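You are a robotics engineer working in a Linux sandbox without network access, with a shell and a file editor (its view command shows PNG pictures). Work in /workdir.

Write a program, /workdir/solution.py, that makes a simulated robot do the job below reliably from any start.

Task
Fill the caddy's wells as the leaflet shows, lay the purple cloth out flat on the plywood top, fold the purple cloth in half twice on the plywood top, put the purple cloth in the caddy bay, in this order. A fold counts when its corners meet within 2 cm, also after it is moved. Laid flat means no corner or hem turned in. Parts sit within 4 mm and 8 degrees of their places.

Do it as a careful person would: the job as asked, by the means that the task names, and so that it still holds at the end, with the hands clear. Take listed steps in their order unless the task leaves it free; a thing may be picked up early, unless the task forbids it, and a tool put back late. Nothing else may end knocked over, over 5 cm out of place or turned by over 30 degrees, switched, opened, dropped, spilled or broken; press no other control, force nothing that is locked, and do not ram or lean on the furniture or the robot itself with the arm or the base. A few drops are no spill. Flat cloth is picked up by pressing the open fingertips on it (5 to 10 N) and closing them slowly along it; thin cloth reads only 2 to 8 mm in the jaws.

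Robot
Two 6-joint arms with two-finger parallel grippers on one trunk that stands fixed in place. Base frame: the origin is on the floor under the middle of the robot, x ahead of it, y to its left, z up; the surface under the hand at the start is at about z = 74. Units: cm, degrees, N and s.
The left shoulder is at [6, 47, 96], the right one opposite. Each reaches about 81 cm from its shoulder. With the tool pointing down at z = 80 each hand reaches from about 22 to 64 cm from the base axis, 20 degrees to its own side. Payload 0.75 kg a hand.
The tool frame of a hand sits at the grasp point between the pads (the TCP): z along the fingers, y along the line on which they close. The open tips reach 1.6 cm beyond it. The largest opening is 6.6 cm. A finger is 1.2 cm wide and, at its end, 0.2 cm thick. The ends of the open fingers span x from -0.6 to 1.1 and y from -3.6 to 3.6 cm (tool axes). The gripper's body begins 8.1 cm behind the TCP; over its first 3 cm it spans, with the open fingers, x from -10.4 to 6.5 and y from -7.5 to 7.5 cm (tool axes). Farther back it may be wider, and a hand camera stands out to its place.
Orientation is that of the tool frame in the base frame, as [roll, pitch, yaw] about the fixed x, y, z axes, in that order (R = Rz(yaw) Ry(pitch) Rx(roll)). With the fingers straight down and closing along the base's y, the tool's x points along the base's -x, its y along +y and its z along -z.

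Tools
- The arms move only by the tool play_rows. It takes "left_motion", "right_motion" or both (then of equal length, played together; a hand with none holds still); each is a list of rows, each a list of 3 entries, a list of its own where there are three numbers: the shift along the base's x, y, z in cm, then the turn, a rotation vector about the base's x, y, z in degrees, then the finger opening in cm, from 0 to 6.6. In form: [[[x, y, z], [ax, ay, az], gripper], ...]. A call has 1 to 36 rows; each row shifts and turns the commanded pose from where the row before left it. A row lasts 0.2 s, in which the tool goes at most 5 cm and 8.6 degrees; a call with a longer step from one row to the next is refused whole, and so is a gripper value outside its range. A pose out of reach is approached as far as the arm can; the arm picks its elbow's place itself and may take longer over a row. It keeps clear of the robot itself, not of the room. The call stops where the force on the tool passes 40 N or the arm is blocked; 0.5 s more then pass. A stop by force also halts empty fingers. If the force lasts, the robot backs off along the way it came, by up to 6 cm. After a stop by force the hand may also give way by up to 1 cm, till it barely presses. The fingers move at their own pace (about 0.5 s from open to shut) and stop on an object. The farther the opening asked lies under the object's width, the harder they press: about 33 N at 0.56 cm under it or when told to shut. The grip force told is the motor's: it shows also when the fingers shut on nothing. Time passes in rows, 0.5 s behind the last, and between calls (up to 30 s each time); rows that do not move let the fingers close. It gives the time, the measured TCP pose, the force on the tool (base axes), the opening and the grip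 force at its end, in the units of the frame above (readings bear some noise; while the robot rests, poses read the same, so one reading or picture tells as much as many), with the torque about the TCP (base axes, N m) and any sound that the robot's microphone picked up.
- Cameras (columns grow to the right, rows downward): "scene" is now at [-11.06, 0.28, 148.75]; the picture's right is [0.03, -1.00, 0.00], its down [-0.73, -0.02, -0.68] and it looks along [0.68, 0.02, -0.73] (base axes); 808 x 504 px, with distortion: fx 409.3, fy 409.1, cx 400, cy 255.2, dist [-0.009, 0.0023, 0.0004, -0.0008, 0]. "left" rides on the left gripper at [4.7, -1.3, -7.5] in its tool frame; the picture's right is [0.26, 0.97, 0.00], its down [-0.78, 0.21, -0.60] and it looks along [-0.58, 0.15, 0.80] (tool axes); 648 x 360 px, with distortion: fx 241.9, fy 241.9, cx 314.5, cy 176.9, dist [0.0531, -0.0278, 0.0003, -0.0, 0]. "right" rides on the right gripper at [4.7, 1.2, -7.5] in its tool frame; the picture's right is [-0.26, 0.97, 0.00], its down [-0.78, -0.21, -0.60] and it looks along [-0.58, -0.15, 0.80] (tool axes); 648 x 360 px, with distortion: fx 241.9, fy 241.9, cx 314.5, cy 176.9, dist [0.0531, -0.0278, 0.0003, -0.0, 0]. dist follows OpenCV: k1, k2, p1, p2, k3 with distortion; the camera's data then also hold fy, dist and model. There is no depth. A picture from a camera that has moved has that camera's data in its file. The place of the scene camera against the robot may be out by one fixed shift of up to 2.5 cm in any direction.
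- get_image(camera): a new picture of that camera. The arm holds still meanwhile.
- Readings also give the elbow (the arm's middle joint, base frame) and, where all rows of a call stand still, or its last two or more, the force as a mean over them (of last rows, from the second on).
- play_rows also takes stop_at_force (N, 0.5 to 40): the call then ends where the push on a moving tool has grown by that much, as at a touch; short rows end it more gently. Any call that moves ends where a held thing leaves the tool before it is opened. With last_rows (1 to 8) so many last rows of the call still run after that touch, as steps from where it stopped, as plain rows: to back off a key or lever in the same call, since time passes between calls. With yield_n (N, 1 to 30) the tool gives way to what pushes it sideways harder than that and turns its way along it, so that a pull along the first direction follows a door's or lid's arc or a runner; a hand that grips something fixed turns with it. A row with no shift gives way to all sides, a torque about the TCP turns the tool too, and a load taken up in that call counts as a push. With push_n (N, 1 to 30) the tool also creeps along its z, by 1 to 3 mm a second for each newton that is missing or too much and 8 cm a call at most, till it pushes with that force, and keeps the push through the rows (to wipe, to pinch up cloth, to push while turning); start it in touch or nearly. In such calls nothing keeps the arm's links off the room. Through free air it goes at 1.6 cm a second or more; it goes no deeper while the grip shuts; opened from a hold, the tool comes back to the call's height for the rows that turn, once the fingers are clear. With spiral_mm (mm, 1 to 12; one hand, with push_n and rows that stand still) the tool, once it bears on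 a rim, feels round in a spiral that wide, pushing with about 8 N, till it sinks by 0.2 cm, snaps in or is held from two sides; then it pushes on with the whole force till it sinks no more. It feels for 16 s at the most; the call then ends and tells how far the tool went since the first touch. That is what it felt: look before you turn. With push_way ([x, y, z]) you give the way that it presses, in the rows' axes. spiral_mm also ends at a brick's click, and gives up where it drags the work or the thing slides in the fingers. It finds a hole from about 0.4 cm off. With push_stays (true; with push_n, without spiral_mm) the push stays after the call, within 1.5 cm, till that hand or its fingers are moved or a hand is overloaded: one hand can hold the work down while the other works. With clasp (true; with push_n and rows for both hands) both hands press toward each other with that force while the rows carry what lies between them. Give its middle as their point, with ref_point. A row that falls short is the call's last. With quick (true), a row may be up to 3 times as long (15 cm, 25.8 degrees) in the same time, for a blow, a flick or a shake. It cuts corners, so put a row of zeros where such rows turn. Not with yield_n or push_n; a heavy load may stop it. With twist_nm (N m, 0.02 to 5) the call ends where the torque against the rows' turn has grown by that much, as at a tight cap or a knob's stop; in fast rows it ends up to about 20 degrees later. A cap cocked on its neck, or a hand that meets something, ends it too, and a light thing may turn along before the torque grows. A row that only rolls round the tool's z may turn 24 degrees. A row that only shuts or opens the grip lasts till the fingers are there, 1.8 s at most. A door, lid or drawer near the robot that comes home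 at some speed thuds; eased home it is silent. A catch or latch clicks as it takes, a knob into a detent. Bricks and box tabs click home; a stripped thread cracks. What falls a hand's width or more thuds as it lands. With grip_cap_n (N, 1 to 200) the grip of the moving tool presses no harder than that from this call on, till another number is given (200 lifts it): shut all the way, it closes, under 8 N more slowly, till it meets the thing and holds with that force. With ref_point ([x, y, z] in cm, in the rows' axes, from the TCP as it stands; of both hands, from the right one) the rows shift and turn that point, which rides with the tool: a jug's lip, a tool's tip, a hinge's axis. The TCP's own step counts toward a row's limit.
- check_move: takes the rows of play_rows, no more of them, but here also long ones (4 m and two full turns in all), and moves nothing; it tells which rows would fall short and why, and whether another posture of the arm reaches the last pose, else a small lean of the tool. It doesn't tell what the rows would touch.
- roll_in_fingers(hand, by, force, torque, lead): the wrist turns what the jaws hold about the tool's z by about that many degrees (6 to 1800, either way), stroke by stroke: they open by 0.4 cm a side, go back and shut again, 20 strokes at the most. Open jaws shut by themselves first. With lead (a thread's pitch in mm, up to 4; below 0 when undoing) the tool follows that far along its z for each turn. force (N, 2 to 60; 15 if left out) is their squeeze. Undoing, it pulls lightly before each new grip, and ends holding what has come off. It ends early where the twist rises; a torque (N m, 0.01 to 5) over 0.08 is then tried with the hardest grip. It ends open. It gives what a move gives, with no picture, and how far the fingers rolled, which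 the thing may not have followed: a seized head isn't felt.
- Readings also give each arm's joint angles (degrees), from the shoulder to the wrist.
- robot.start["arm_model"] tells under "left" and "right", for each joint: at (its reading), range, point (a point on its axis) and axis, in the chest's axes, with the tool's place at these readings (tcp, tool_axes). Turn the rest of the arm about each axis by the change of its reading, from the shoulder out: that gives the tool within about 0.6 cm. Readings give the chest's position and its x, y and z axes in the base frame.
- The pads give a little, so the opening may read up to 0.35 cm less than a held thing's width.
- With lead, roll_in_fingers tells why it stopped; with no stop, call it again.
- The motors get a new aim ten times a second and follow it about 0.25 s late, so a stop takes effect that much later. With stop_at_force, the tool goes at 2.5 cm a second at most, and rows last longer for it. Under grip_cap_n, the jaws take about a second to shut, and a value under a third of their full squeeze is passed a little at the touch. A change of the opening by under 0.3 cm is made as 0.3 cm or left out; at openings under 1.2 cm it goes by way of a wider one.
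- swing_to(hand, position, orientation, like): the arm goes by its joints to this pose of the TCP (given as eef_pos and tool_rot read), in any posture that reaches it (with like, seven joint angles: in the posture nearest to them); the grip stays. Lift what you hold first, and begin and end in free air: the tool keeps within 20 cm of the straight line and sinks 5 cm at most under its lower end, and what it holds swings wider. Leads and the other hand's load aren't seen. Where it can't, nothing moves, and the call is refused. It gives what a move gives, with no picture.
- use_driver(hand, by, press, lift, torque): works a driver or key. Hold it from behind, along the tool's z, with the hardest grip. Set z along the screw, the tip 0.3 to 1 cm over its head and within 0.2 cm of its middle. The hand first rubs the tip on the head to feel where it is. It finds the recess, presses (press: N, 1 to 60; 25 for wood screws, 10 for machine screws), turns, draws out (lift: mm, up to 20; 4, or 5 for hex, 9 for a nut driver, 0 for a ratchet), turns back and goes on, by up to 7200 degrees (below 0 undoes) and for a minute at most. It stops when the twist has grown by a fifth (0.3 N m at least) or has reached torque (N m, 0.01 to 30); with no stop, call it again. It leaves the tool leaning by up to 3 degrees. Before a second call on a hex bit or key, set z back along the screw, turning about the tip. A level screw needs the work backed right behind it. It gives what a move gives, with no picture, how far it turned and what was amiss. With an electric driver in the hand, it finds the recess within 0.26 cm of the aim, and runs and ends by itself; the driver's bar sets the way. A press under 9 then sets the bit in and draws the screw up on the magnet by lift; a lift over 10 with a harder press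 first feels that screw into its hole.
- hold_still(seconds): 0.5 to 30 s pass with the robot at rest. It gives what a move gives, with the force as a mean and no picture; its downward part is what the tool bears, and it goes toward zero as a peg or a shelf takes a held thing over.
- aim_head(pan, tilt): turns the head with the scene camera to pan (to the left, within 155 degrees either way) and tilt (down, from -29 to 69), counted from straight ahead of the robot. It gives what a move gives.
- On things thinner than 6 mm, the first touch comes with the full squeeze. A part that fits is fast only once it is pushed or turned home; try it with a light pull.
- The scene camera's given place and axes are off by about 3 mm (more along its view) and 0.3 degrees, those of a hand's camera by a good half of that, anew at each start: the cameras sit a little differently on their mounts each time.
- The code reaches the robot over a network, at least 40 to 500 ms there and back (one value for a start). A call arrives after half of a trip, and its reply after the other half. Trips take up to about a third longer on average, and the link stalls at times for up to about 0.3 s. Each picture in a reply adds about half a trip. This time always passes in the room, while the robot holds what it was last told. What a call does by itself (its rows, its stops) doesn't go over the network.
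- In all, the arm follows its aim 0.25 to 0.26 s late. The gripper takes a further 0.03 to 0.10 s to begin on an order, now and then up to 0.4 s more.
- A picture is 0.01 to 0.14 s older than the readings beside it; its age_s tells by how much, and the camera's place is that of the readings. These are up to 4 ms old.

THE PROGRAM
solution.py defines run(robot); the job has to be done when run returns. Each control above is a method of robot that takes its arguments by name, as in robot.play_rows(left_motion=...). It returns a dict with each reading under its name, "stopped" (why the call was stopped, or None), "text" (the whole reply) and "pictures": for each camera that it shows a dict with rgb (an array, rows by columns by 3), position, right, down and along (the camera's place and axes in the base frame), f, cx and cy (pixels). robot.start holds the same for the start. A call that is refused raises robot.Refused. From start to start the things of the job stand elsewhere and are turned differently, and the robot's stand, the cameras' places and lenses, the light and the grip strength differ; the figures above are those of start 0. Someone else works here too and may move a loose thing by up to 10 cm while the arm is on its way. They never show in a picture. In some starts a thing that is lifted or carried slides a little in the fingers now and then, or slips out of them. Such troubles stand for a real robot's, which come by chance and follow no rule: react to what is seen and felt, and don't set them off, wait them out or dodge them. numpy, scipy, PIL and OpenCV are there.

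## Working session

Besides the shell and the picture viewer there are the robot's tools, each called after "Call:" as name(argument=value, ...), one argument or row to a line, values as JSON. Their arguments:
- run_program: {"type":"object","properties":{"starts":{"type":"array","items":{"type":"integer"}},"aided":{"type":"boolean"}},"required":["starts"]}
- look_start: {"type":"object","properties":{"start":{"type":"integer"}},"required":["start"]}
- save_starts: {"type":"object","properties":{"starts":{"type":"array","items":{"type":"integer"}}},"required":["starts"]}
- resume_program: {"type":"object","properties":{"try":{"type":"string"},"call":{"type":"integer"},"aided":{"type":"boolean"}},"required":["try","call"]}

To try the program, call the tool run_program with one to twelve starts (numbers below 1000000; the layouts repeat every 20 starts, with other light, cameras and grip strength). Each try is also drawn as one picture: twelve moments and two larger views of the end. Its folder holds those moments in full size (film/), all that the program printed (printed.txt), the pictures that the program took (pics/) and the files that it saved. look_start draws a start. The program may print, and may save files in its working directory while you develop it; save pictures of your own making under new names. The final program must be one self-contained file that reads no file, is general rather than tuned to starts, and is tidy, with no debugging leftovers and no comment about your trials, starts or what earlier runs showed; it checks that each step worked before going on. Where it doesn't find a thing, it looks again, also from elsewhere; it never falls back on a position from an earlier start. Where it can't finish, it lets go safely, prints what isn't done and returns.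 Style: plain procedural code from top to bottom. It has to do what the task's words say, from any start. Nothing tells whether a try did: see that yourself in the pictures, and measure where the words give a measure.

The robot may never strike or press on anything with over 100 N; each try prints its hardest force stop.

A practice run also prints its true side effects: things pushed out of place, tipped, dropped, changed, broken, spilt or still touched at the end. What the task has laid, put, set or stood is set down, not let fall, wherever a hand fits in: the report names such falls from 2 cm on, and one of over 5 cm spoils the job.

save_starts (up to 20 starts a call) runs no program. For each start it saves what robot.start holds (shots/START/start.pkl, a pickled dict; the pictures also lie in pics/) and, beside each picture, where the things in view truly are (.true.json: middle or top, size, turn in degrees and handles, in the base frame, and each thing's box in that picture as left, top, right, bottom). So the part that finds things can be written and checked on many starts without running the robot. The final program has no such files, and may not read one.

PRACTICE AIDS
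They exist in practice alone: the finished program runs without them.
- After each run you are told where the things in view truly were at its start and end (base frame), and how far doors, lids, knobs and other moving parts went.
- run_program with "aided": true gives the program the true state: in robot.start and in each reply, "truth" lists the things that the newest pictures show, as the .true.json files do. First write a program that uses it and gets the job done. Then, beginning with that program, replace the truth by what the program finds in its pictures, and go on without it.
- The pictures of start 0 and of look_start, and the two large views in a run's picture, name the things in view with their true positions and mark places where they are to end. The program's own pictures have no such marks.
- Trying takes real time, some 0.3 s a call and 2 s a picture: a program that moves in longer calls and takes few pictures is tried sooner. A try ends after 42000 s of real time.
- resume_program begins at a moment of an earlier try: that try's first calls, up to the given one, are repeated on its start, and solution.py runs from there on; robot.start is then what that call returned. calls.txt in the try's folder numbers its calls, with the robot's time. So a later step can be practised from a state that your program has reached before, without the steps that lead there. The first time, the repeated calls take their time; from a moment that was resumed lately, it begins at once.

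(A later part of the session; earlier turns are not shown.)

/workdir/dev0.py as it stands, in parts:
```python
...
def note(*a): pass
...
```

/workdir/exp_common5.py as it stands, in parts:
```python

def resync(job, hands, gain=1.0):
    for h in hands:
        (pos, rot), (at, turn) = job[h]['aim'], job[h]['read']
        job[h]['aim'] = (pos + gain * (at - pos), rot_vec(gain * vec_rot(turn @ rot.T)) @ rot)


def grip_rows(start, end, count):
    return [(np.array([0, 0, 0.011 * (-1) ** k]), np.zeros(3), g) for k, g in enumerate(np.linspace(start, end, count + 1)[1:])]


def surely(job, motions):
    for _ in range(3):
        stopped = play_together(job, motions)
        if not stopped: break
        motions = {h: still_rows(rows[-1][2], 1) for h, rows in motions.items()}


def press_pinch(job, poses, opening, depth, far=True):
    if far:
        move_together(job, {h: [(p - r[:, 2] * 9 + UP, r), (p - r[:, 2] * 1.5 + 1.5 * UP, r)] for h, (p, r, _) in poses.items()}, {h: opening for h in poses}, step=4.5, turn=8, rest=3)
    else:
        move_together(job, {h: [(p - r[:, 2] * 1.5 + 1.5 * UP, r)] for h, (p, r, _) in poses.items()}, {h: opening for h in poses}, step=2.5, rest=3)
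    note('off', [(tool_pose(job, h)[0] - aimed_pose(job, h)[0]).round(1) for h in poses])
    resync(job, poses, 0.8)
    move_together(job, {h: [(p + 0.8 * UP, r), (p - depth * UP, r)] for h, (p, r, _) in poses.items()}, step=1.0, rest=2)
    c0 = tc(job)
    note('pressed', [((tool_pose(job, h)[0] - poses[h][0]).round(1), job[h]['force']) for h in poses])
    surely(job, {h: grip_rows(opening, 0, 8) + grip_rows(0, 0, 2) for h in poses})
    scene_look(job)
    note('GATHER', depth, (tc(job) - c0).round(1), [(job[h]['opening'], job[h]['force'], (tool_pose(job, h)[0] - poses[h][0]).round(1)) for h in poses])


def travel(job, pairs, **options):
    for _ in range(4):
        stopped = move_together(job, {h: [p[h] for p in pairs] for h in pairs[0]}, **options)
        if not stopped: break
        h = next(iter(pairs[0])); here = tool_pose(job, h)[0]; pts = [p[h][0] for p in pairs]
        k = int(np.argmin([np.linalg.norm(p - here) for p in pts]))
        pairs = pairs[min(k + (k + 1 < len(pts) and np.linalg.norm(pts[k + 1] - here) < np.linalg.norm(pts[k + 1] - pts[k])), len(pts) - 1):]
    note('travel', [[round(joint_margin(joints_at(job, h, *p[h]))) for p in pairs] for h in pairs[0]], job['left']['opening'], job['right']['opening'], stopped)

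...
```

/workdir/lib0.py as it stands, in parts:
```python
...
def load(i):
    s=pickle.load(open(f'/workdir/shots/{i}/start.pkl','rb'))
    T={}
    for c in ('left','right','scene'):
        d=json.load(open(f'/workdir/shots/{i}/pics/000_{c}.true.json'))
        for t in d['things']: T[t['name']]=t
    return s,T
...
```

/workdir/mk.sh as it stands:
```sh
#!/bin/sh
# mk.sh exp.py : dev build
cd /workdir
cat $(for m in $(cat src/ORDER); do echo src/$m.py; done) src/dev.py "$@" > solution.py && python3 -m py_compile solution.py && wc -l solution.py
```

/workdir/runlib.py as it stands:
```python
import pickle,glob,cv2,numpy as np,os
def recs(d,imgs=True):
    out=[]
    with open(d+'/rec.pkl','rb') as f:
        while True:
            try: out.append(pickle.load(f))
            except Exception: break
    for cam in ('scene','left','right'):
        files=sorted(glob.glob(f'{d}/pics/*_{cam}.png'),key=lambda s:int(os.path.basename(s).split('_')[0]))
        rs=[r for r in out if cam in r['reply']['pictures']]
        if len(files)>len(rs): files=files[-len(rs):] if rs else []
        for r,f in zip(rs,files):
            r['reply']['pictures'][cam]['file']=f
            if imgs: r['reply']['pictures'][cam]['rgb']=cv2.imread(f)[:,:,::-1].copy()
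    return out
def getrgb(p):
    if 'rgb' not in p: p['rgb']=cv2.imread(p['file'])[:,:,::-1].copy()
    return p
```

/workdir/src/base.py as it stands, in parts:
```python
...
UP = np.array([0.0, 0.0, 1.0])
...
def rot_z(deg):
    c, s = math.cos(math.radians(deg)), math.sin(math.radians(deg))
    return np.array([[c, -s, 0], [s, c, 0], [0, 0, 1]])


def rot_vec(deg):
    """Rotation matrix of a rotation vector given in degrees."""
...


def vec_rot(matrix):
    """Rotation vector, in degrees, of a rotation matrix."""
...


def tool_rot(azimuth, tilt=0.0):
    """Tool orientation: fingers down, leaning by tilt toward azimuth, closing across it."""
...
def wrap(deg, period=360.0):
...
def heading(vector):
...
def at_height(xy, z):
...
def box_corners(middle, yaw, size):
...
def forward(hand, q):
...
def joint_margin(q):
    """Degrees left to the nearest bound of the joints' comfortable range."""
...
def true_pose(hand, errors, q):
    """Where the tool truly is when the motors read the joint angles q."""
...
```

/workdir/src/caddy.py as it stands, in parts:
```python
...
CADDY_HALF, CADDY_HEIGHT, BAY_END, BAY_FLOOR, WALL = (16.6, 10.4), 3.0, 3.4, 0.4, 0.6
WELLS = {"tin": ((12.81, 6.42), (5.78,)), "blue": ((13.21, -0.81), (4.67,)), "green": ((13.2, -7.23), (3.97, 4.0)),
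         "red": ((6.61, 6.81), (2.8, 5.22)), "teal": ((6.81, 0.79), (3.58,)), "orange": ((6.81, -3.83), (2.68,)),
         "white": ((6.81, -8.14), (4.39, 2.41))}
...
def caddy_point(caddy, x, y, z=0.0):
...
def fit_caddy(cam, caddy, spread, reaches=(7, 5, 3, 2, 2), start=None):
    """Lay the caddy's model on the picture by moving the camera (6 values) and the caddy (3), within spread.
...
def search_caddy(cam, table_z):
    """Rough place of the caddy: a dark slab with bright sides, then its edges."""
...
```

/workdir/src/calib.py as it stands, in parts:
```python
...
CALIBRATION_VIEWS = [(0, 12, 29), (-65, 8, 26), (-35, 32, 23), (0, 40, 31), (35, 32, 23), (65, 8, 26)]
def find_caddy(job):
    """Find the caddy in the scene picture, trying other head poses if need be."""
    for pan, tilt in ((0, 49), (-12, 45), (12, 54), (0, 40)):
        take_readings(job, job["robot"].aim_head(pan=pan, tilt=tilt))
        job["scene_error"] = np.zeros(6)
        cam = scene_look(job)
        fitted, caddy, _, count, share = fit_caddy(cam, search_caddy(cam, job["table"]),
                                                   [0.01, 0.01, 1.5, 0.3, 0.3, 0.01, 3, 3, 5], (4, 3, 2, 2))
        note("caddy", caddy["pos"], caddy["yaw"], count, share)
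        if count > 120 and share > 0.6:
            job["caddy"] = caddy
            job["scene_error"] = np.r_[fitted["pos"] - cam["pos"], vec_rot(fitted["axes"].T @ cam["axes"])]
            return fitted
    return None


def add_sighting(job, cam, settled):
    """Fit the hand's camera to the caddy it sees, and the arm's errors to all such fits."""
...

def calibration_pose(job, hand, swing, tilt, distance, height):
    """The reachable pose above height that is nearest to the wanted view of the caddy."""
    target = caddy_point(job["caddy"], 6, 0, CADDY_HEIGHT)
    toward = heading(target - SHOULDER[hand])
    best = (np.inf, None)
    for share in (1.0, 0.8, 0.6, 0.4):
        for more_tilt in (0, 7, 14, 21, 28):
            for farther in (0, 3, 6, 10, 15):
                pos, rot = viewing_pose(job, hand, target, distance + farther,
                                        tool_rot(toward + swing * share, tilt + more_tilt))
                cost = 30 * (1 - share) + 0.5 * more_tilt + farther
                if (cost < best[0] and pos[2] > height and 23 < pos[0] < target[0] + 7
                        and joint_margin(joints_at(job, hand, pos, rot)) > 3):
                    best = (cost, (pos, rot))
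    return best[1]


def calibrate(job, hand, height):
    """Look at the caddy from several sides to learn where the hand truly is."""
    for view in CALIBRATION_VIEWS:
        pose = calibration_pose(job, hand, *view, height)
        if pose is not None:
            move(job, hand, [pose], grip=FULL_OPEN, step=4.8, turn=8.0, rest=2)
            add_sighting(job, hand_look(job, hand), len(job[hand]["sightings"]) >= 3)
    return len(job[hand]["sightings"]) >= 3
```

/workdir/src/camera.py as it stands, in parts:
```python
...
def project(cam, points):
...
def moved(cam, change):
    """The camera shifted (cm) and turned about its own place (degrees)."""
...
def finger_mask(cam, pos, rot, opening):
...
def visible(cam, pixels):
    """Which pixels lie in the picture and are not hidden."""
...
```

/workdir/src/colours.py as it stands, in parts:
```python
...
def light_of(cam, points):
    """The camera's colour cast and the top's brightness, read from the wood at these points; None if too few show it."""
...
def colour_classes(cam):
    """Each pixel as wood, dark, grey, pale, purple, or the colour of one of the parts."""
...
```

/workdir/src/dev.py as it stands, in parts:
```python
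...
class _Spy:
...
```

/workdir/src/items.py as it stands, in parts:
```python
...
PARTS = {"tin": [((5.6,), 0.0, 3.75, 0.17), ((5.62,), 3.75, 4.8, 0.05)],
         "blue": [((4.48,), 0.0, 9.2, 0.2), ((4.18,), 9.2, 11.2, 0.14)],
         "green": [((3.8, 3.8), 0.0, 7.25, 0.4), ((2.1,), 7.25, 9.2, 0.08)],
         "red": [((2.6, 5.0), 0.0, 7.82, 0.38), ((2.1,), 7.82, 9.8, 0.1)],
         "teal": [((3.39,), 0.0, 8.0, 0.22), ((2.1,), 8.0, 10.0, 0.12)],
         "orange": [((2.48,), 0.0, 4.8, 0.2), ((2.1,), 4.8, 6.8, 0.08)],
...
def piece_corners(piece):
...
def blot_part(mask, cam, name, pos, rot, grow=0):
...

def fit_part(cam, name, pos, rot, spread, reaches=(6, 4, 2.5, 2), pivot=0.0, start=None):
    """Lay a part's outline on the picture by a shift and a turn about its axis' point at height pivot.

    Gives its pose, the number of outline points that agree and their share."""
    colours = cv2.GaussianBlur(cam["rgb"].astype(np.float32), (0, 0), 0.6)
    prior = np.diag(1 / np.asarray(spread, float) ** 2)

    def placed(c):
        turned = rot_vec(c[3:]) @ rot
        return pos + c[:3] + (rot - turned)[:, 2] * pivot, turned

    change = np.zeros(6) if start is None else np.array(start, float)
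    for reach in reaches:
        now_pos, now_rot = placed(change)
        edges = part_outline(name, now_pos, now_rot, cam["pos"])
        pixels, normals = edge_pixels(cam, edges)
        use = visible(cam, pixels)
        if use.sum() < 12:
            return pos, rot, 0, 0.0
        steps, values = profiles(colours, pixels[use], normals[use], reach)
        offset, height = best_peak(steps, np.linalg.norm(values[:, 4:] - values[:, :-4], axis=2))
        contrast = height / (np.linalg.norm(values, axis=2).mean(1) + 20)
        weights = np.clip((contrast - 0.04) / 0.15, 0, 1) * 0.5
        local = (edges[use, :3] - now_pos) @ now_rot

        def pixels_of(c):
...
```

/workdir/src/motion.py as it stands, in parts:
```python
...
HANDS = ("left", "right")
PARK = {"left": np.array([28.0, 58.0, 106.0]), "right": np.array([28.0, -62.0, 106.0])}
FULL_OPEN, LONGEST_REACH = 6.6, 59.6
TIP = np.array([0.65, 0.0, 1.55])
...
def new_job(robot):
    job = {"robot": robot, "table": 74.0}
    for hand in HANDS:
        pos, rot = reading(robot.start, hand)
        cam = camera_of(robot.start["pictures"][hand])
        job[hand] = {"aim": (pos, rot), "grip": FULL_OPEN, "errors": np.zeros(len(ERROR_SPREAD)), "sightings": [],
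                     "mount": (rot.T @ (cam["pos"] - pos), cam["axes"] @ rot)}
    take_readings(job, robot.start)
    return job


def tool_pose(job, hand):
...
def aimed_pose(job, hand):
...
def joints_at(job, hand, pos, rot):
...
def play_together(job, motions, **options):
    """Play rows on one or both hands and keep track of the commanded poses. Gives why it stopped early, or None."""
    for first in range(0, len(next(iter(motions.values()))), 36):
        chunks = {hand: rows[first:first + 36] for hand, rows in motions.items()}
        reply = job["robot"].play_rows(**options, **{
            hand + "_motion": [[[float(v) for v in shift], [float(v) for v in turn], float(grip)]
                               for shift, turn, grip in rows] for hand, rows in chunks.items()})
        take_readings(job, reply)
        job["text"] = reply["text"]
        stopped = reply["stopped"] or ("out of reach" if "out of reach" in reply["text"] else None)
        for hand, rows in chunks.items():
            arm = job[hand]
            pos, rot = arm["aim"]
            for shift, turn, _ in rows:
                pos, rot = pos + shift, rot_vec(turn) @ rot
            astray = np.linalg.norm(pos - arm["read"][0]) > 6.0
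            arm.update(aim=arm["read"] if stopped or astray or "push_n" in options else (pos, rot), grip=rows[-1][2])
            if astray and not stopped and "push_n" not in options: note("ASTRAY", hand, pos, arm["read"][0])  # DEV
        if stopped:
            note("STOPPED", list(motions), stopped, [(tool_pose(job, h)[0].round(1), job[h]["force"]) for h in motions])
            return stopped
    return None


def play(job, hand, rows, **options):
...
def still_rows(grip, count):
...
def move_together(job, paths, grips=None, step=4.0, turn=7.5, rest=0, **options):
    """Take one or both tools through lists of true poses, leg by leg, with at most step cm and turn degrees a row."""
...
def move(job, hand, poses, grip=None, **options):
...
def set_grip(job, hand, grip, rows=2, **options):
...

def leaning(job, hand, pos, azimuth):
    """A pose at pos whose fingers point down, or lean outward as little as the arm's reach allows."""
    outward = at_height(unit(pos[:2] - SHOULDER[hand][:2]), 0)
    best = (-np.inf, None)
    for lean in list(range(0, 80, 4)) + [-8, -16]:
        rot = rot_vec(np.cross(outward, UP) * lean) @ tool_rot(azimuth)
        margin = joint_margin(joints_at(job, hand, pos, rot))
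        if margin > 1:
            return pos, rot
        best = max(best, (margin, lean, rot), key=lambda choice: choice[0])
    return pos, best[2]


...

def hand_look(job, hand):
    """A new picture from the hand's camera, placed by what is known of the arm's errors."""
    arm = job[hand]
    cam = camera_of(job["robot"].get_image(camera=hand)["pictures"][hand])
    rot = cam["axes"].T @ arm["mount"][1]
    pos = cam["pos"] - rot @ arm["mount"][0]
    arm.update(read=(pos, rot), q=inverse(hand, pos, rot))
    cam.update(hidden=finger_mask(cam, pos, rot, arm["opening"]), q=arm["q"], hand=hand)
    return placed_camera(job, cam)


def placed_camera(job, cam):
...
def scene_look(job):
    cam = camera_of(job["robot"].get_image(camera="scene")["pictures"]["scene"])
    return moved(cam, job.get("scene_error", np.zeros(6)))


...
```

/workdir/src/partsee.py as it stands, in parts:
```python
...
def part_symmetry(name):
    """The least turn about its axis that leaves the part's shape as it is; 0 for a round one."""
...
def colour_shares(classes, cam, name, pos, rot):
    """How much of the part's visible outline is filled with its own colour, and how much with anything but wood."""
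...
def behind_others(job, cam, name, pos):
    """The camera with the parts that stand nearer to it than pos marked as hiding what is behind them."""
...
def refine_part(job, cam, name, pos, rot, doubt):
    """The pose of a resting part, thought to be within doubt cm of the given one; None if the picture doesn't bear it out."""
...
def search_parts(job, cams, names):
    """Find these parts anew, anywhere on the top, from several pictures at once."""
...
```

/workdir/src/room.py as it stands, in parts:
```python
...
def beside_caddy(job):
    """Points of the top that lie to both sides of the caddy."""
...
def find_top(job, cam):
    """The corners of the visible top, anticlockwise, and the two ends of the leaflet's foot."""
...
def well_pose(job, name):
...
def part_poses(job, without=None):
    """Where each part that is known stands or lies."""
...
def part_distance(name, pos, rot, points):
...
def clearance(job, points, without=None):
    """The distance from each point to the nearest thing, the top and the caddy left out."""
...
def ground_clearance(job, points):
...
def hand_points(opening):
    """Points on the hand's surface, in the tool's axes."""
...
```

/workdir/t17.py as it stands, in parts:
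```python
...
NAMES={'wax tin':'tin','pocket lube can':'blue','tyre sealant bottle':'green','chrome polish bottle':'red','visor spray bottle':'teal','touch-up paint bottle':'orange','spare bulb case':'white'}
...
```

```bash
cd /workdir; python3 - <<'E'
s=open('/workdir/src/motion.py').read()
s=s.replace('''    job = {"robot": robot, "table": 74.0}
''','''    job = {"robot": robot, "table": 74.0, "light": {}, "loose": {}, "seated": set(), "leaflet": None}
''')
s=s.replace('''            astray = np.linalg.norm(pos - arm["read"][0]) > 6.0
            arm.update(aim=arm["read"] if stopped or astray or "push_n" in options else (pos, rot), grip=rows[-1][2])
            if astray and not stopped and "push_n" not in options: note("ASTRAY", hand, pos, arm["read"][0])  # DEV
''','''            if "push_n" in options:
                pos = at_height(pos, arm["read"][0][2])
            astray = stopped or "spiral_mm" in options or np.linalg.norm(pos - arm["read"][0]) > 6.0
            arm.update(aim=arm["read"] if astray else (pos, rot), grip=rows[-1][2])
            if astray and not stopped and "push_n" not in options: note("ASTRAY", hand, pos, arm["read"][0])  # DEV
''')
a=s.index('def leaning');b=s.index('def hand_look')
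s=s[:a]+'''def resync(job, hands, gain=1.0):
    """Count further moves from where the resting hands have got to, which takes out their lag."""
    for hand in hands:
        (pos, rot), (read_pos, read_rot) = job[hand]["aim"], job[hand]["read"]
        job[hand]["aim"] = (pos + gain * (read_pos - pos), rot_vec(gain * vec_rot(read_rot @ rot.T)) @ rot)


def arrive(job, poses, tolerance, tries=3, **options):
    """Bring the hands to these poses, correcting until they are within tolerance of them in the level."""
    for _ in range(tries):
        stopped = move_together(job, {hand: [pose] for hand, pose in poses.items()}, rest=2, **options)
        miss = max(np.linalg.norm((tool_pose(job, hand)[0] - pose[0])[:2]) for hand, pose in poses.items())
        note("arrive", [(tool_pose(job, hand)[0] - pose[0]).round(2).tolist() for hand, pose in poses.items()])
        resync(job, poses, 0.8)
        if miss < tolerance or stopped:
            break
    return miss


def raised(pose, height):
    return pose[0] + height * UP, pose[1]


def backed(pose, distance):
    return pose[0] - distance * pose[1][:, 2], pose[1]


def joint_path(job, hand, start, goal):
    """Poses from start to goal along which every joint turns evenly."""
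    first, last = joints_at(job, hand, *start), joints_at(job, hand, *goal)
    probes = [forward(hand, first + (last - first) * share) for share in np.linspace(0, 1, 9)]
    count = max(max(np.linalg.norm(b[0] - a[0]) / 4.2, np.linalg.norm(vec_rot(b[1] @ a[1].T)) / 7.6)
                for a, b in zip(probes, probes[1:])) * 8
    shares = np.linspace(0, 1, int(count) + 2)[1:]
    return [true_pose(hand, job[hand]["errors"], first + (last - first) * share) for share in shares]


def path_clearance(job, poses, points, without=None):
    placed = np.array([pos + points @ rot.T for pos, rot in poses])
    return np.minimum(clearance(job, placed, without), ground_clearance(job, placed)).min(1)


def cross_to(job, hand, goal, grip=None, load=None, rest=0):
    """Take the hand to goal through free air, round or over what is in the way; load is a held part and its pose."""
    points = hand_points(job[hand]["opening"] if load else FULL_OPEN)
    if load:
        points = np.vstack([points] + [load[1] + piece_corners(piece) @ load[2].T for piece in PARTS[load[0]]])
    start = aimed_pose(job, hand)
    wanted = min(2.0, *(path_clearance(job, [start, goal], points, load and load[0]) - 0.1))
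    halfway = true_pose(hand, job[hand]["errors"], (joints_at(job, hand, *start) + joints_at(job, hand, *goal)) / 2)
    best = (-np.inf,)
    for back, up, ends in ((0, 0, 0), (0, 4, 0), (5, 3, 0), (4, 8, 4), (10, 4, 0), (10, 10, 7), (16, 8, 3)):
        middle = (np.maximum(halfway[0] + [-back, 0, up], [24, -np.inf, 0]), halfway[1])
        stops = [start] + [raised(start, ends)] * (ends > 0) + [middle] * (up > 0) + [raised(goal, ends)] * (ends > 0) + [goal]
        poses = [pose for a, b in zip(stops, stops[1:]) for pose in joint_path(job, hand, a, b)]
        least = path_clearance(job, poses, points, load and load[0]).min()
        best = max(best, (least, poses), key=lambda choice: choice[0])
        if least >= wanted:
            break
    if best[0] < wanted or up: note("cross", hand, back, up, best[0], wanted)  # DEV
    return move(job, hand, best[1], grip, step=4.9, turn=8.4, rest=rest)


def park(job, hand):
    pose = aimed_pose(job, hand)
    if pose[0][2] < job["table"] + 12:
        move(job, hand, [backed(pose, 3), raised(backed(pose, 6), job["table"] + 8 - pose[0][2])])
    cross_to(job, hand, (PARK[hand], tool_rot(0)))


'''+s[b:]
s=s.replace('''    cam.update(hidden=finger_mask(cam, pos, rot, arm["opening"]), q=arm["q"], hand=hand)
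''','''    cam.update(hidden=finger_mask(cam, pos, rot, arm["opening"]), q=arm["q"], hand=hand, light=job["light"].get(hand))
''').replace('''    return moved(cam, job.get("scene_error", np.zeros(6)))
''','''    return dict(moved(cam, job["scene_error"]), light=job["light"].get("scene"))
''')
open('/workdir/src/motion.py','w').write(s)

s=open('/workdir/src/calib.py').read()
s=s.replace('''        if count > 120 and share > 0.6:
            job["caddy"] = caddy
            job["scene_error"] = np.r_[fitted["pos"] - cam["pos"], vec_rot(fitted["axes"].T @ cam["axes"])]
            return fitted
    return None
''','''        if count > 120 and share > 0.6:
            job["caddy"] = caddy
            job["scene_error"] = np.r_[fitted["pos"] - cam["pos"], vec_rot(fitted["axes"].T @ cam["axes"])]
            job["light"]["scene"] = fitted["light"] = light_of(fitted, beside_caddy(job))
            if fitted["light"] and find_top(job, fitted):
                return True
    return False
''').replace("Find the caddy in the scene picture, trying","Find the caddy, the top and the leaflet in the scene picture, trying")
a=s.index('def calibrate')
s=s[:a]+'''def calibrate(job, hand):
    """Look at the caddy from several sides to learn where the hand truly is."""
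    lights = []
    for view in CALIBRATION_VIEWS:
        pose = calibration_pose(job, hand, *view)
        if pose is not None:
            cross_to(job, hand, pose, FULL_OPEN, rest=2)
            cam = hand_look(job, hand)
            add_sighting(job, cam, len(job[hand]["sightings"]) >= 3)
            lights.append(light_of(placed_camera(job, cam), beside_caddy(job)))
    lights = [light for light in lights if light]
    if lights:
        job["light"][hand] = (np.median([light[0] for light in lights], 0), np.median([light[1] for light in lights]))
    return len(job[hand]["sightings"]) >= 3 and bool(lights)
'''
s=s.replace("def calibration_pose(job, hand, swing, tilt, distance, height):","def calibration_pose(job, hand, swing, tilt, distance):").replace("The reachable pose above height that","The reachable pose, high over the parts, that").replace("pos[2] > height and",'pos[2] > job["table"] + 18 and')
open('/workdir/src/calib.py','w').write(s)

s=open('/workdir/src/items.py').read()
s=s.replace("pivot=0.0, start=None):","pivot=0.0, start=None, above=-np.inf):").replace("        use = visible(cam, pixels)\n",'        use = visible(cam, pixels) & (edges[:, 2] > above) & ((edges[:, :3] - cam["pos"]) @ cam["axes"][2] > 1.5)\n')
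s=s.replace("Gives its pose, the number","Outline points below the height above are left out. Gives its pose, the number")
open('/workdir/src/items.py','w').write(s)
E
cat > src/grasp.py <<'E'


# --------------------------------------------------------- planning a grasp

PAD = np.array([0.45, 0.0, 0.5])
AZIMUTHS, TILTS = range(0, 360, 15), (-16, -8, 0, 8, 16, 24, 32, 39, 46, 53, 60)
CARRY_HEIGHT, PICK_SLACK, PLACE_SLACK, REGRASP_COST = 13.0, 0.9, 0.5, 4.0


def grasp_heights(name):
    """Heights over the part's foot at which the pads may hold it: low, high on the body, on the cap."""
    body, length = PARTS[name][0][2], PARTS[name][-1][2]
    low = max(CADDY_HEIGHT - BAY_FLOOR + 1.45, length - 4.8)
    return [low] + [body - 1.0] * (body - 1.0 > low + 0.5) + [length - 0.55] * (length - 0.55 > body or length < 5)


def grasp_width(name, height, azimuth):
    """The part's width between the pads; None where they would not meet its faces squarely."""
    size = next(piece[0] for piece in PARTS[name] if height < piece[2])
    return size[0] if len(size) == 1 else None if azimuth % 90 else size[azimuth % 180 == 0]


def grasp_pose(pose, grasp):
    """The tool's pose for a grasp (height, tilt, azimuth) of a part that has this pose."""
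    rot = pose[1] @ tool_rot(grasp[2], grasp[1])
    return pose[0] + pose[1][:, 2] * grasp[0] - rot @ PAD, rot


def hover_distance(job, pose, lowest):
    """How far the tool has to draw back along its axis for a thing at the height lowest to clear the parts."""
    return min(20.0, (job["table"] + CARRY_HEIGHT - lowest) / max(-pose[1][2, 2], 0.3))


def grasp_costs(job, name, pose, slack, any_turn=False):
    """What each grasp of the part costs at this pose, by height, tilt and azimuth; inf where it can't be done."""
    heights = grasp_heights(name)
    costs = np.full((len(heights), len(TILTS), len(AZIMUTHS)), np.inf)
    for index in np.ndindex(costs.shape):
        grasp = (heights[index[0]], TILTS[index[1]], AZIMUTHS[index[2]])
        width = grasp_width(name, grasp[0], 90 if any_turn else grasp[2])
        tool = grasp_pose(pose, grasp)
        if width is None or tool[1][2, 2] > -0.45:
            continue
        margin = joint_margin(joints_at(job, "right", *tool))
        if margin < -2.5:
            continue
        hover = hover_distance(job, tool, tool[0][2] - 1.6)
        points = hand_points(min(width + 2 * slack, FULL_OPEN)) @ tool[1].T
        path = np.array([backed(tool, share * hover)[0] for share in (0, 0.15, 0.33, 0.6, 1)] + [tool[0] + h * UP for h in (3, 7, 12)])
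        ground = ground_clearance(job, tool[0] + points)
        own = ground if any_turn else part_distance(name, *pose, path[:3, None] + points).min(0)
        fingers, body = np.split(np.minimum(ground, own), [-len(BODY_POINTS)])
        if min(fingers.min(), body.min() - 0.3) < 0.05:
            continue
        around = clearance(job, path[:, None] + points, name).min()
        above = min(joint_margin(joints_at(job, "right", *high)) for high in (backed(tool, hover), raised(tool, CARRY_HEIGHT)))
        costs[index] = (0.02 * abs(grasp[1]) + 0.5 * max(0, 4 - margin) + 0.25 * max(0, -above) + 10 * max(0, 0.3 - fingers.min())
                        + 3 * max(0, 1.3 - body.min()) + 8 * max(0, 1.2 - around) ** 2 + 100 * max(0, 0.15 - around))
    return costs


def seating_costs(job, name):
    """The grasp costs at the part's well, with a liking for low grasps and for those that square the part."""
    costs = grasp_costs(job, name, well_pose(job, name), PLACE_SLACK)
    for row, height in zip(costs, grasp_heights(name)):
        row += 0.4 * height + 5.0 * (part_symmetry(name) > 0 and height > PARTS[name][0][2])
    return costs


def cheapest(name, costs):
    index = np.unravel_index(np.argmin(costs), costs.shape)
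    return float(costs[index]), (grasp_heights(name)[index[0]], TILTS[index[1]], AZIMUTHS[index[2]])


def cheapest_transfer(name, here, there):
    """The best grasp that suits both places, and by how much the part ends up turned about its axis."""
    return min((*cheapest(name, here + np.roll(there, -turn // 15, 2)), turn) for turn in range(0, 360, part_symmetry(name) or 15))


def plan_transfer(job, name):
    """How to take a part and where to: into its well, or to the bay for a better grasp. None if there is no way."""
    pick, seat = grasp_costs(job, name, job["loose"][name], PICK_SLACK), seating_costs(job, name)
    cost, grasp, turn = cheapest_transfer(name, pick, seat)
    plan = {"cost": cost, "grasp": grasp, "turn": turn, "spot": None}
    for spot in ((-5.5, 0.0), (-3.0, 3.5), (-8.0, -3.5)):
        pose = (caddy_point(job["caddy"], *spot, BAY_FLOOR), np.eye(3))
        if plan["cost"] <= pick.min() + seat.min() + REGRASP_COST + 1.0:
            break
        if clearance(job, pose[0][None] + UP, name)[0] < 3.9:
            continue
        stop = grasp_costs(job, name, pose, PICK_SLACK, any_turn=True)
        for turn in AZIMUTHS:
            there = np.roll(stop, -turn // 15, 2)
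            cost, grasp = cheapest(name, pick + there)
            cost += REGRASP_COST + cheapest_transfer(name, there, seat)[0]
            if cost < plan["cost"]:
                plan = {"cost": cost, "grasp": grasp, "turn": turn, "spot": pose[0]}
    note("plan", name, plan, "least", pick.min(), seat.min())
    return plan if plan["cost"] < 80 else None
E
echo "base camera colours caddy items room partsee motion calib grasp clothsee" > src/ORDER
cat > t19.py <<'E'
from t17 import *
import dev0
def truth_job(i):
    s,T=lib0.load(i)
    class Rb: start=s
    job=new_job(Rb);bay=np.array(T['caddy bay']['top']);job['caddy']=dict(pos=bay+[6.4,0,-.4],yaw=0)
    job['top']=box_corners(bay[:2]+[21.4,10],0,(70,128))
    L={0:[[36.0,-11.0],[31.4,30.4]],1:[[23.7,-13.7],[26.8,27.1]],2:[[35.1,-16.2],[35.0,25.5]],3:[[34.5,-14.4],[29.8,26.5]],4:[[35.1,-23.2],[31.5,18.1]],5:[[35.1,-28.4],[36.4,13.5]],6:[[34.2,-16.9],[31.7,24.9]],7:[[28.2,-9.3],[31.4,32.1]],8:[[24.9,-10.4],[28.8,31.2]],9:[[28.7,-10.4],[32.2,31.0]],10:[[29.8,-15.9],[34.7,25.5]],11:[[36.0,-31.8],[32.2,10.3]]}
    job['leaflet']=np.array(L.get(i,[[33,-11],[31,30]]))+bay[:2]
    for k,n in NAMES.items(): job['loose'][n]=(at_height(T[k]['centre'],74),rot_z(T[k]['yaw']+90))
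    return job
if __name__=='__main__':
  for i in map(int,sys.argv[1:]):
    job=truth_job(i);t=time.time();out=[]
    for n in ('tin','blue','green','red','teal','white','orange'):
        for k in range(3):
            p=plan_transfer(job,n)
            if p is None: out.append(n+':NONE');break
            out.append('%s%s %.0f h%.1f t%d'%(n,'' if p['spot'] is None else '>bay',p['cost'],*p['grasp'][:2]))
            if p['spot'] is None: break
            job['loose'][n]=(p['spot'],rot_z(p['turn']))
        del job['loose'][n];job['seated'].add(n)
    print(i,'%.0fs'%(time.time()-t),' | '.join(out),flush=True)
E
(python3 t19.py 0 1 2 3 4 5 6 7 8 9 > tmp/p1.txt 2>&1 & python3 t19.py 10 11 12 13 14 15 16 17 18 19 > tmp/p2.txt 2>&1; wait); cat tmp/p1.txt tmp/p2.txt
```

```text
0 10s tin 3 h4.2 t24 | blue 3 h6.4 t-16 | green 2 h4.4 t0 | red 3 h5.0 t-16 | teal 2 h5.2 t0 | white 2 h4.0 t0 | orange 2 h4.0 t0
1 13s tin 5 h4.2 t46 | blue 4 h6.4 t39 | green 6 h4.4 t46 | red>bay 8 h5.0 t0 | red 4 h5.0 t46 | teal 3 h5.2 t24 | white 6 h4.8 t24 | orange 3 h4.0 t-16
2 8s tin 4 h4.2 t46 | blue 4 h6.4 t32 | green 3 h4.4 t24 | red 11 h9.2 t46 | teal 3 h5.2 t24 | white 2 h4.0 t0 | orange 3 h4.0 t-16
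3 12s tin 3 h4.2 t24 | blue 3 h6.4 t-8 | green 2 h4.4 t0 | red 3 h5.0 t16 | teal 2 h5.2 t0 | white 2 h4.0 t0 | orange 2 h4.0 t0
4 11s tin 4 h4.2 t46 | blue 4 h6.4 t32 | green 4 h6.2 t39 | red>bay 9 h5.0 t0 | red 5 h6.8 t53 | teal 3 h5.2 t24 | white 2 h4.0 t0 | orange 3 h4.0 t-16
5 8s tin 3 h4.2 t24 | blue 3 h6.4 t-8 | green 3 h4.4 t24 | red 3 h5.0 t16 | teal 2 h5.2 t0 | white 2 h4.0 t0 | orange 2 h4.0 t0
6 9s tin 2 h4.0 t-16 | blue 3 h6.4 t-8 | green 2 h4.4 t0 | red 2 h5.0 t-8 | teal 3 h5.2 t24 | white 2 h4.0 t0 | orange 2 h4.0 t0
7 10s tin 3 h4.2 t39 | blue 3 h6.4 t-8 | green 5 h4.4 t24 | red 3 h5.0 t16 | teal 2 h5.2 t0 | white 4 h4.8 t24 | orange 2 h4.0 t0
8 8s tin 4 h4.2 t46 | blue 4 h6.4 t39 | green 6 h4.4 t32 | red>bay 9 h5.0 t0 | red 5 h6.8 t53 | teal 3 h5.2 t24 | white 2 h4.0 t0 | orange 6 h6.2 t46
9 5s tin 6 h4.2 t46 | blue 4 h6.4 t32 | green 3 h4.4 t39 | red 6 h6.8 t53 | teal 3 h5.2 t24 | white 2 h4.0 t0 | orange 3 h4.0 t-16
10 9s tin 3 h4.2 t32 | blue 4 h6.4 t24 | green 5 h6.2 t24 | red 4 h5.0 t39 | teal 3 h5.2 t24 | white 2 h4.0 t0 | orange 3 h4.0 t-16
11 8s tin 4 h4.2 t46 | blue 4 h6.4 t32 | green 3 h4.4 t39 | red 5 h6.8 t53 | teal 3 h5.2 t24 | white 2 h4.0 t0 | orange 3 h4.0 t-16
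12 10s tin 3 h4.2 t24 | blue 3 h6.4 t-16 | green 2 h4.4 t-16 | red 3 h5.0 t-16 | teal 2 h5.2 t0 | white 2 h4.0 t0 | orange 2 h4.0 t0
13 11s tin 3 h4.2 t24 | blue 3 h6.4 t-16 | green 2 h4.4 t-16 | red 3 h5.0 t-16 | teal 2 h5.2 t0 | white 2 h4.0 t0 | orange 2 h4.0 t0
14 8s tin 4 h4.2 t46 | blue 4 h6.4 t39 | green 3 h4.4 t39 | red 5 h6.8 t53 | teal 3 h5.2 t24 | white 2 h4.0 t-8 | orange 3 h4.0 t-16
15 12s tin 2 h4.0 t0 | blue 3 h6.4 t0 | green 2 h4.4 t0 | red 2 h5.0 t0 | teal 2 h5.2 t0 | white 2 h4.0 t0 | orange 2 h4.0 t0
16 9s tin 3 h4.2 t32 | blue 4 h6.4 t24 | green 2 h4.4 t-16 | red 5 h6.8 t32 | teal 3 h5.2 t24 | white 2 h4.0 t0 | orange 3 h4.0 t-16
17 11s tin 5 h4.2 t46 | blue 4 h6.4 t39 | green 6 h4.4 t53 | red>bay 10 h6.8 t46 | red 4 h5.0 t46 | teal 3 h5.2 t24 | white 3 h4.0 t-16 | orange 3 h4.0 t-16
18 9s tin 3 h4.2 t24 | blue 3 h6.4 t-16 | green 2 h4.4 t0 | red 3 h5.0 t-16 | teal 2 h5.2 t0 | white 2 h4.0 t0 | orange 2 h4.0 t0
19 5s tin 4 h4.2 t46 | blue 4 h6.4 t32 | green 3 h4.4 t39 | red 7 h6.8 t46 | teal 3 h5.2 t24 | white 2 h4.0 t0 | orange 4 h6.2 t32
```

```bash
cd /workdir; python3 - <<'E'
s=open('/workdir/src/grasp.py').read()
s=s.replace('''        margin = joint_margin(joints_at(job, "right", *tool))
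''','''        q = joints_at(job, "right", *tool)
        margin = joint_margin(q)
''').replace('''        costs[index] = (0.02 * abs(grasp[1]) + 0.5 * max(0, 4 - margin) + 0.25 * max(0, -above) + 10 * max(0, 0.3 - fingers.min())
                        + 3 * max(0, 1.3 - body.min()) + 8 * max(0, 1.2 - around) ** 2 + 100 * max(0, 0.15 - around))
''','''        posture = 0.02 * abs(grasp[1]) + 0.006 * abs(q[5]) + 0.5 * max(0, 4 - margin) + 0.25 * max(0, -above)
        costs[index] = (posture + 10 * max(0, 0.3 - fingers.min()) + 3 * max(0, 1.3 - body.min())
                        + 8 * max(0, 1.2 - around) ** 2 + 100 * max(0, 0.15 - around))
''')
open('/workdir/src/grasp.py','w').write(s)
E
cat > src/fill.py <<'E'


# -------------------------------------------------------- filling the wells

LEAFLET_STEPS = (("tin", "blue", "green"), ("red", "teal"), ("white", "orange"))
SURVEY_VIEWS = (((30.0, -22.0, 106.0), -20), ((30.0, -55.0, 106.0), 25))
PART_GRIP = 25


def survey(job):
    """Look over the top with the right hand and the head, and find the caddy and all parts that are not seated."""
    cams = []
    for pos, azimuth in SURVEY_VIEWS:
        cross_to(job, "right", (np.array(pos), tool_rot(azimuth, 4)), FULL_OPEN, rest=1)
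        cams.append(hand_look(job, "right"))
    cams.append(scene_look(job))
    track_caddy(job, cams[-1])
    search_parts(job, cams, [name for name in PARTS if name not in job["seated"]])
    note("survey", {name: part_error(job, name, *pose) for name, pose in job["loose"].items()})  # DEV


def track_caddy(job, cam):
    """Follow the caddy in a scene picture, wherever it has been pushed to."""
    hidden = np.zeros(cam["rgb"].shape[:2], np.uint8)
    for name, pose in part_poses(job).items():
        blot_part(hidden, cam, name, *pose, 1)
    spread = [1e-3] * 6 + [1, 1, 3]
    _, caddy, _, count, share = fit_caddy(dict(cam, hidden=hidden), job["caddy"], spread, (3, 2, 2))
    if share < 0.6 or count < 80:
        _, found, _, more, _ = fit_caddy(cam, search_caddy(cam, job["table"]), spread, (4, 3, 2, 2))
        caddy, count = (found, more) if more > count else (caddy, count)
    note("track caddy", caddy["pos"] - job["caddy"]["pos"], caddy["yaw"], count, share)
    if count >= 80 and (np.linalg.norm(caddy["pos"] - job["caddy"]["pos"]) > 0.3 or abs(caddy["yaw"] - job["caddy"]["yaw"]) > 1):
        job["caddy"] = caddy


def in_view(cam, name, pos, rot):
    """Whether most of a part at this pose would show in the picture."""
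    corners = pos + np.vstack([piece_corners(piece) for piece in PARTS[name]]) @ rot.T
    return np.mean(visible(cam, project(cam, corners)) & ((corners - cam["pos"]) @ cam["axes"][2] > 4)) > 0.85


def neighbours_in_place(job, cam, name):
    """Check the loose parts round this one against the picture; False if one of them is not where it was."""
    for other, pose in list(job["loose"].items()):
        near = other != name and np.linalg.norm(pose[0] - job["loose"][name][0]) < 16
        if near and in_view(behind_others(job, cam, other, pose[0]), other, *pose):
            found = refine_part(job, cam, other, *pose, 1.2)
            if found is None and colour_shares(colour_classes(cam), cam, other, *pose)[1] < 0.5:
                return False
            job["loose"][other] = found or pose
    return True


def approach_part(job, name):
    """Plan a grasp and bring the open hand just short of it, checking the part's place on the way. Gives the plan."""
    for _ in range(3):
        plan, before = plan_transfer(job, name), job["loose"][name]
        if plan is None:
            return None
        tool = grasp_pose(before, plan["grasp"])
        hover = hover_distance(job, tool, tool[0][2] - 1.6)
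        cross_to(job, "right", backed(tool, hover), FULL_OPEN, rest=1)
        cam = hand_look(job, "right")
        pose = refine_part(job, cam, name, *before, 1.8)
        if pose is None or not neighbours_in_place(job, cam, name):
            return None
        job["loose"][name] = pose
        if np.linalg.norm(pose[0] - before[0]) < 1.0 and np.linalg.norm(vec_rot(pose[1] @ before[1].T)) < 10:
            break
    plan["width"] = grasp_width(name, plan["grasp"][0], plan["grasp"][2])
    opening = min(plan["width"] + 2 * PICK_SLACK, FULL_OPEN)
    tool = grasp_pose(pose, plan["grasp"])
    short = next((d for d in np.arange(1.0, hover, 0.5)
                  if part_distance(name, *pose, backed(tool, d)[0] + tool[1] @ TIP) > 0.8), hover)
    for _ in range(3):
        arrive(job, {"right": backed(tool, short)}, 0.3, 2, grips={"right": opening}, step=3.0)
        pose = refine_part(job, hand_look(job, "right"), name, *pose, 0.7)
        if pose is None:
            move(job, "right", [backed(tool, hover)], step=3.0)
            return None
        job["loose"][name] = pose
        tool = grasp_pose(pose, plan["grasp"])
        if np.linalg.norm((tool_pose(job, "right")[0] - backed(tool, short)[0]) @ tool[1][:, :2]) < 0.35:
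            break
    note("approached", name, part_error(job, name, *pose))  # DEV
    return plan


def take_part(job, name, plan):
    """Close the fingers on the part and lift it. Gives the load: the part's name and its pose in the tool's axes."""
    pose = job["loose"][name]
    tool = grasp_pose(pose, plan["grasp"])
    stopped = move(job, "right", [tool], step=1.3, rest=2)
    pos, rot = tool_pose(job, "right")
    note("at grasp", (pos - tool[0]) @ tool[1], job["right"]["force"])
    if not stopped and np.linalg.norm(pos - tool[0]) > 0.35:
        resync(job, ["right"], 0.7)
        move(job, "right", [tool], rest=2)
        pos, rot = tool_pose(job, "right")
        note("at grasp", (pos - tool[0]) @ tool[1], job["right"]["force"])
    if not stopped and np.linalg.norm(pos - tool[0]) < 0.9:
        set_grip(job, "right", 0.0, 2, grip_cap_n=PART_GRIP)
        note("closed", job["right"]["opening"], plan["width"])
        if -0.6 < job["right"]["opening"] - plan["width"] < 0.35:
            held = grasp_pose((np.zeros(3), np.eye(3)), plan["grasp"])
            load = (name, -held[1].T @ held[0] + (tool[0] - pos) @ rot * [1, 0, 1], held[1].T)
            del job["loose"][name]
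            move(job, "right", [raised(tool, 3), raised(tool, CARRY_HEIGHT)], step=3.0)
            return load
        set_grip(job, "right", min(plan["width"] + 2 * PICK_SLACK, FULL_OPEN))
    move(job, "right", [backed(tool, hover_distance(job, tool, tool[0][2] - 1.6))], step=2.0)
    return None


def carrying_pose(load, pose):
    """The tool's pose at which the load has this pose."""
    rot = pose[1] @ load[2].T
    return pose[0] - rot @ load[1], rot


def load_pose(job, load):
    pos, rot = tool_pose(job, "right")
    return pos + rot @ load[1], rot @ load[2]


def measure_load(job, cam, load, doubt):
    """The load's pose in the fingers as this picture shows it."""
    pos, rot = tool_pose(job, "right")
    own = dict(cam, pos=(cam["pos"] - pos) @ rot, axes=cam["axes"] @ rot)
    pivot = float((PAD - load[1]) @ load[2][:, 2])
    spread = [doubt, 0.03, doubt, 0.4, 15 * doubt, 0.4]
    if part_symmetry(load[0]) and pivot > PARTS[load[0]][0][2]:
        spread[3::2] = 0.4 + 3 * np.abs(load[2][::2, 2])
    fits = [fit_part(own, *load, spread, (10, 7, 4, 3, 2), pivot)]
    if fits[0][3] < 0.7:
        fits += [fit_part(own, *load, spread, (10, 7, 4, 3, 2), pivot, [*(load[2][:, 2] * slide), 0, turn, 0])
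                 for slide in (-0.8, -0.4, 0, 0.4) for turn in (-16, -8, 0, 8, 16)]
    foot, axes, count, share = max(fits, key=lambda fit: fit[3])
    note("load", load[0], foot - load[1], vec_rot(axes @ load[2].T), count, share, part_error(job, load[0], pos + rot @ foot, rot @ axes))
    return (load[0], foot, axes) if count >= 25 and share > 0.5 else load


def sight_well(job, cam, load):
    """Fit the caddy in a hand picture. Gives the shift by which the hand must aim off, or None if it isn't seen there."""
    hidden = cam["hidden"].copy()
    for name, pose in (part_poses(job) | {load[0]: load_pose(job, load)}).items():
        blot_part(hidden, cam, name, *pose, 4)
    fitted, caddy, _, count, share = fit_caddy(dict(cam, hidden=hidden), job["caddy"], [0.15] * 3 + [0.4] * 3 + [0.3, 0.3, 1.0])
    well = well_pose(dict(job, caddy=caddy), load[0])[0] + CADDY_HEIGHT * UP
    shift = cam["pos"] + cam["axes"].T @ fitted["axes"] @ (well - fitted["pos"]) - well
    note("well", count, share, "caddy moved", caddy["pos"] - job["caddy"]["pos"], caddy["yaw"], "shift", shift)
    if count < 50 or share < 0.55:
        return None
    job["caddy"] = caddy
    return shift


def still_held(job, plan):
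    return abs(job["right"]["opening"] - plan["width"]) < 0.7


def goal_pose(job, name, plan):
    if plan["spot"] is not None:
        return plan["spot"], rot_z(plan["turn"])
    pos, rot = well_pose(job, name)
    return pos, rot @ rot_z(plan["turn"])


def carry_part(job, load, plan):
    """Carry the load to where the camera has it and its goal in view. Gives the load and the aim's shift, as measured."""
    above = raised(carrying_pose(load, goal_pose(job, load[0], plan)), CARRY_HEIGHT - BAY_FLOOR)
    back = above[1][:, 2] * [1, 1, 0] / above[1][2, 2] * CARRY_HEIGHT
    views = [(above[0] + share * back, above[1]) for share in (1.0, 0.7, 0.4, 0.0)]
    cross_to(job, "right", max(views, key=lambda view: min(0, joint_margin(joints_at(job, "right", *view)))), load=load, rest=1)
    if not still_held(job, plan):
        return None, None
    cam = hand_look(job, "right")
    load = measure_load(job, cam, load, 0.3)
    return load, sight_well(job, cam, load)


def lower_part(job, load, plan, shift):
    """Set the load into its well, feeling for the rim, or down in the bay. Gives whether it has got to the floor."""
    name, in_well = load[0], plan["spot"] is None
    entry = CADDY_HEIGHT - BAY_FLOOR + 0.6 if in_well else 0.8

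    def tool_at(height):
        pos, rot = goal_pose(job, name, plan)
        return carrying_pose(load, (pos + shift + height * UP, rot))

    move(job, "right", [tool_at(CARRY_HEIGHT - BAY_FLOOR), tool_at(entry + 2.5)], step=3.5, rest=1)
    for attempt in range(4):
        for _ in range(3):
            arrive(job, {"right": tool_at(entry)}, 0.2 if in_well else 1.0, step=1.2)
            if not still_held(job, plan):
                return False
            cam = hand_look(job, "right")
            load = measure_load(job, cam, load, 0.15)
            seen = sight_well(job, cam, load) if in_well else None
            shift = shift if seen is None else seen
            pos, rot = tool_pose(job, "right")
            if np.linalg.norm((pos + rot @ load[1] - goal_pose(job, name, plan)[0] - shift)[:2]) < (0.25 if in_well else 1.5):
                break
        note("entry", load_pose(job, load)[0] - goal_pose(job, name, plan)[0] - shift, "true", well_error(job, name))
        feel = {"spiral_mm": 4 + 2 * attempt} if in_well else {}
        play(job, "right", still_rows(0.0, 4), push_n=9 if in_well else 3, push_way=[0, 0, -1], **feel)
        note("pushed", job["time"], job["text"][:330].replace("\n", " "))
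        if not still_held(job, plan):
            return False
        load = measure_load(job, hand_look(job, "right"), load, 0.15)
        left = load_pose(job, load)[0] - goal_pose(job, name, plan)[0] - shift
        note("left", left, job["right"]["force"], "true", well_error(job, name))
        if left[2] < 1.0:
            return True
    return False


def release_part(job, plan):
    """Open the fingers a little and draw back along them."""
    set_grip(job, "right", min(plan["width"] + 2 * PLACE_SLACK, FULL_OPEN))
    tool = tool_pose(job, "right")
    hover = hover_distance(job, tool, tool[0][2] - 1.6)
    move(job, "right", [backed(tool, 0.3 * hover), backed(tool, hover)], step=2.0, rest=1)


def is_seated(job, cam, name, turn):
    """Whether the picture shows the part upright and down in its well."""
    pos, rot = well_pose(job, name)
    cam = behind_others(job, cam, name, pos)
    found, axes, count, share = fit_part(cam, name, pos, rot @ rot_z(turn), [0.3, 0.3, 0.8, 3, 3, 2], (7, 5, 3, 2),
                                         1.5, above=pos[2] + CADDY_HEIGHT)
    note("seated?", name, found - pos, vec_rot(axes @ (rot @ rot_z(turn)).T), count, share, "true", well_error(job, name))
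    return count >= 20 and share > 0.45 and np.abs(found - pos).max() < 0.9 and axes[2, 2] > math.cos(math.radians(8))


def transfer_part(job, name):
    """One go at a part: into its well, or to the bay for a better grasp. False if things were not as expected."""
    plan = approach_part(job, name)
    load = plan and take_part(job, name, plan)
    if not load:
        return False
    load, shift = carry_part(job, load, plan)
    down = load is not None and lower_part(job, load, plan, np.zeros(3) if shift is None else shift)
    release_part(job, plan)
    if down and plan["spot"] is not None:
        job["loose"][name] = goal_pose(job, name, plan)
    elif down and is_seated(job, hand_look(job, "right"), name, plan["turn"]):
        job["seated"].add(name)
    return name in job["seated"] or name in job["loose"]


def fill_wells(job):
    """Put the parts into their wells in the leaflet's order."""
    survey(job)
    for name in [name for step in LEAFLET_STEPS for name in step]:
        for _ in range(4):
            if name in job["seated"]:
                break
            if name not in job["loose"] or not transfer_part(job, name):
                survey(job)
    return len(job["seated"]) == len(PARTS)
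E
cat >> src/dev.py <<'E'


_NAMES = {'tin': 'wax tin', 'blue': 'pocket lube can', 'green': 'tyre sealant bottle', 'red': 'chrome polish bottle', 'teal': 'visor spray bottle', 'orange': 'touch-up paint bottle', 'white': 'spare bulb case'}


def _shift(job):
    if 'shift' not in job:
        job['shift'] = job['caddy']['pos'] - at_height(job['robot'].truth['care kit caddy']['centre'], 74)
    return job['shift']


def part_error(job, name, pos, rot):
    t = job['robot'].truth.get(_NAMES[name])
    if not t: return None
    return (pos + rot[:, 2] * PARTS[name][-1][2] / 2 - _shift(job) - t['centre']).round(2).tolist(), t['tilt'], round(wrap(heading(rot[:, 0]) - t['yaw'] - 90, part_symmetry(name) or 1e-3))


def well_error(job, name):
    T = job['robot'].truth
    if _NAMES[name] not in T: return None
    t, c = T[_NAMES[name]], T['care kit caddy']
    local = rot_z(-c['yaw'] - 90) @ (np.array(t['centre']) - c['centre']) - [*WELLS[name][0], PARTS[name][-1][2] / 2 - 1.1]
    return local.round(2).tolist(), t['tilt'], round(wrap(t['yaw'] - c['yaw'], part_symmetry(name) or 1e-3)), 'caddy', c['centre'][:2], c['yaw']
E
cat > exp_i1.py <<'E'


def run(robot):
    robot = _Spy(robot)
    job = new_job(robot)
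    move_together(job, {h: [(PARK[h], tool_rot(0))] for h in HANDS}, step=4.8, turn=8)
    find_caddy(job)
    if robot.truth: _shift(job)
    calibrate(job, 'right')
    fill_wells(job)
    park(job, 'right')
    scene_look(job)
    note('END', job['seated'], [well_error(job, n) for n in PARTS])
E
echo "base camera colours caddy items room partsee motion calib grasp fill clothsee" > src/ORDER; ./mk.sh exp_i1.py; python3 fake.py 010_start1 2>&1 | tail; cat /tmp/log.txt | cut -c1-200 | head -40
```

```text
1809 solution.py
  File "/workdir/fake.py", line 29, in <module>
    G['run'](Fake())
    ~~~~~~~~^^^^^^^^
  File "solution.py", line 1804, in run
    if robot.truth: _shift(job)
                    ~~~~~~^^^^^
  File "solution.py", line 1781, in _shift
    job['shift'] = job['caddy']['pos'] - at_height(job['robot'].truth['care kit caddy']['centre'], 74)
                                                   ~~~~~~~~~~~~~~~~~~^^^^^^^^^^^^^^^^^^
KeyError: 'care kit caddy'
[3 4 0] caddy [50.73, -9.16, 74.0] 0.12 360 0.92
```

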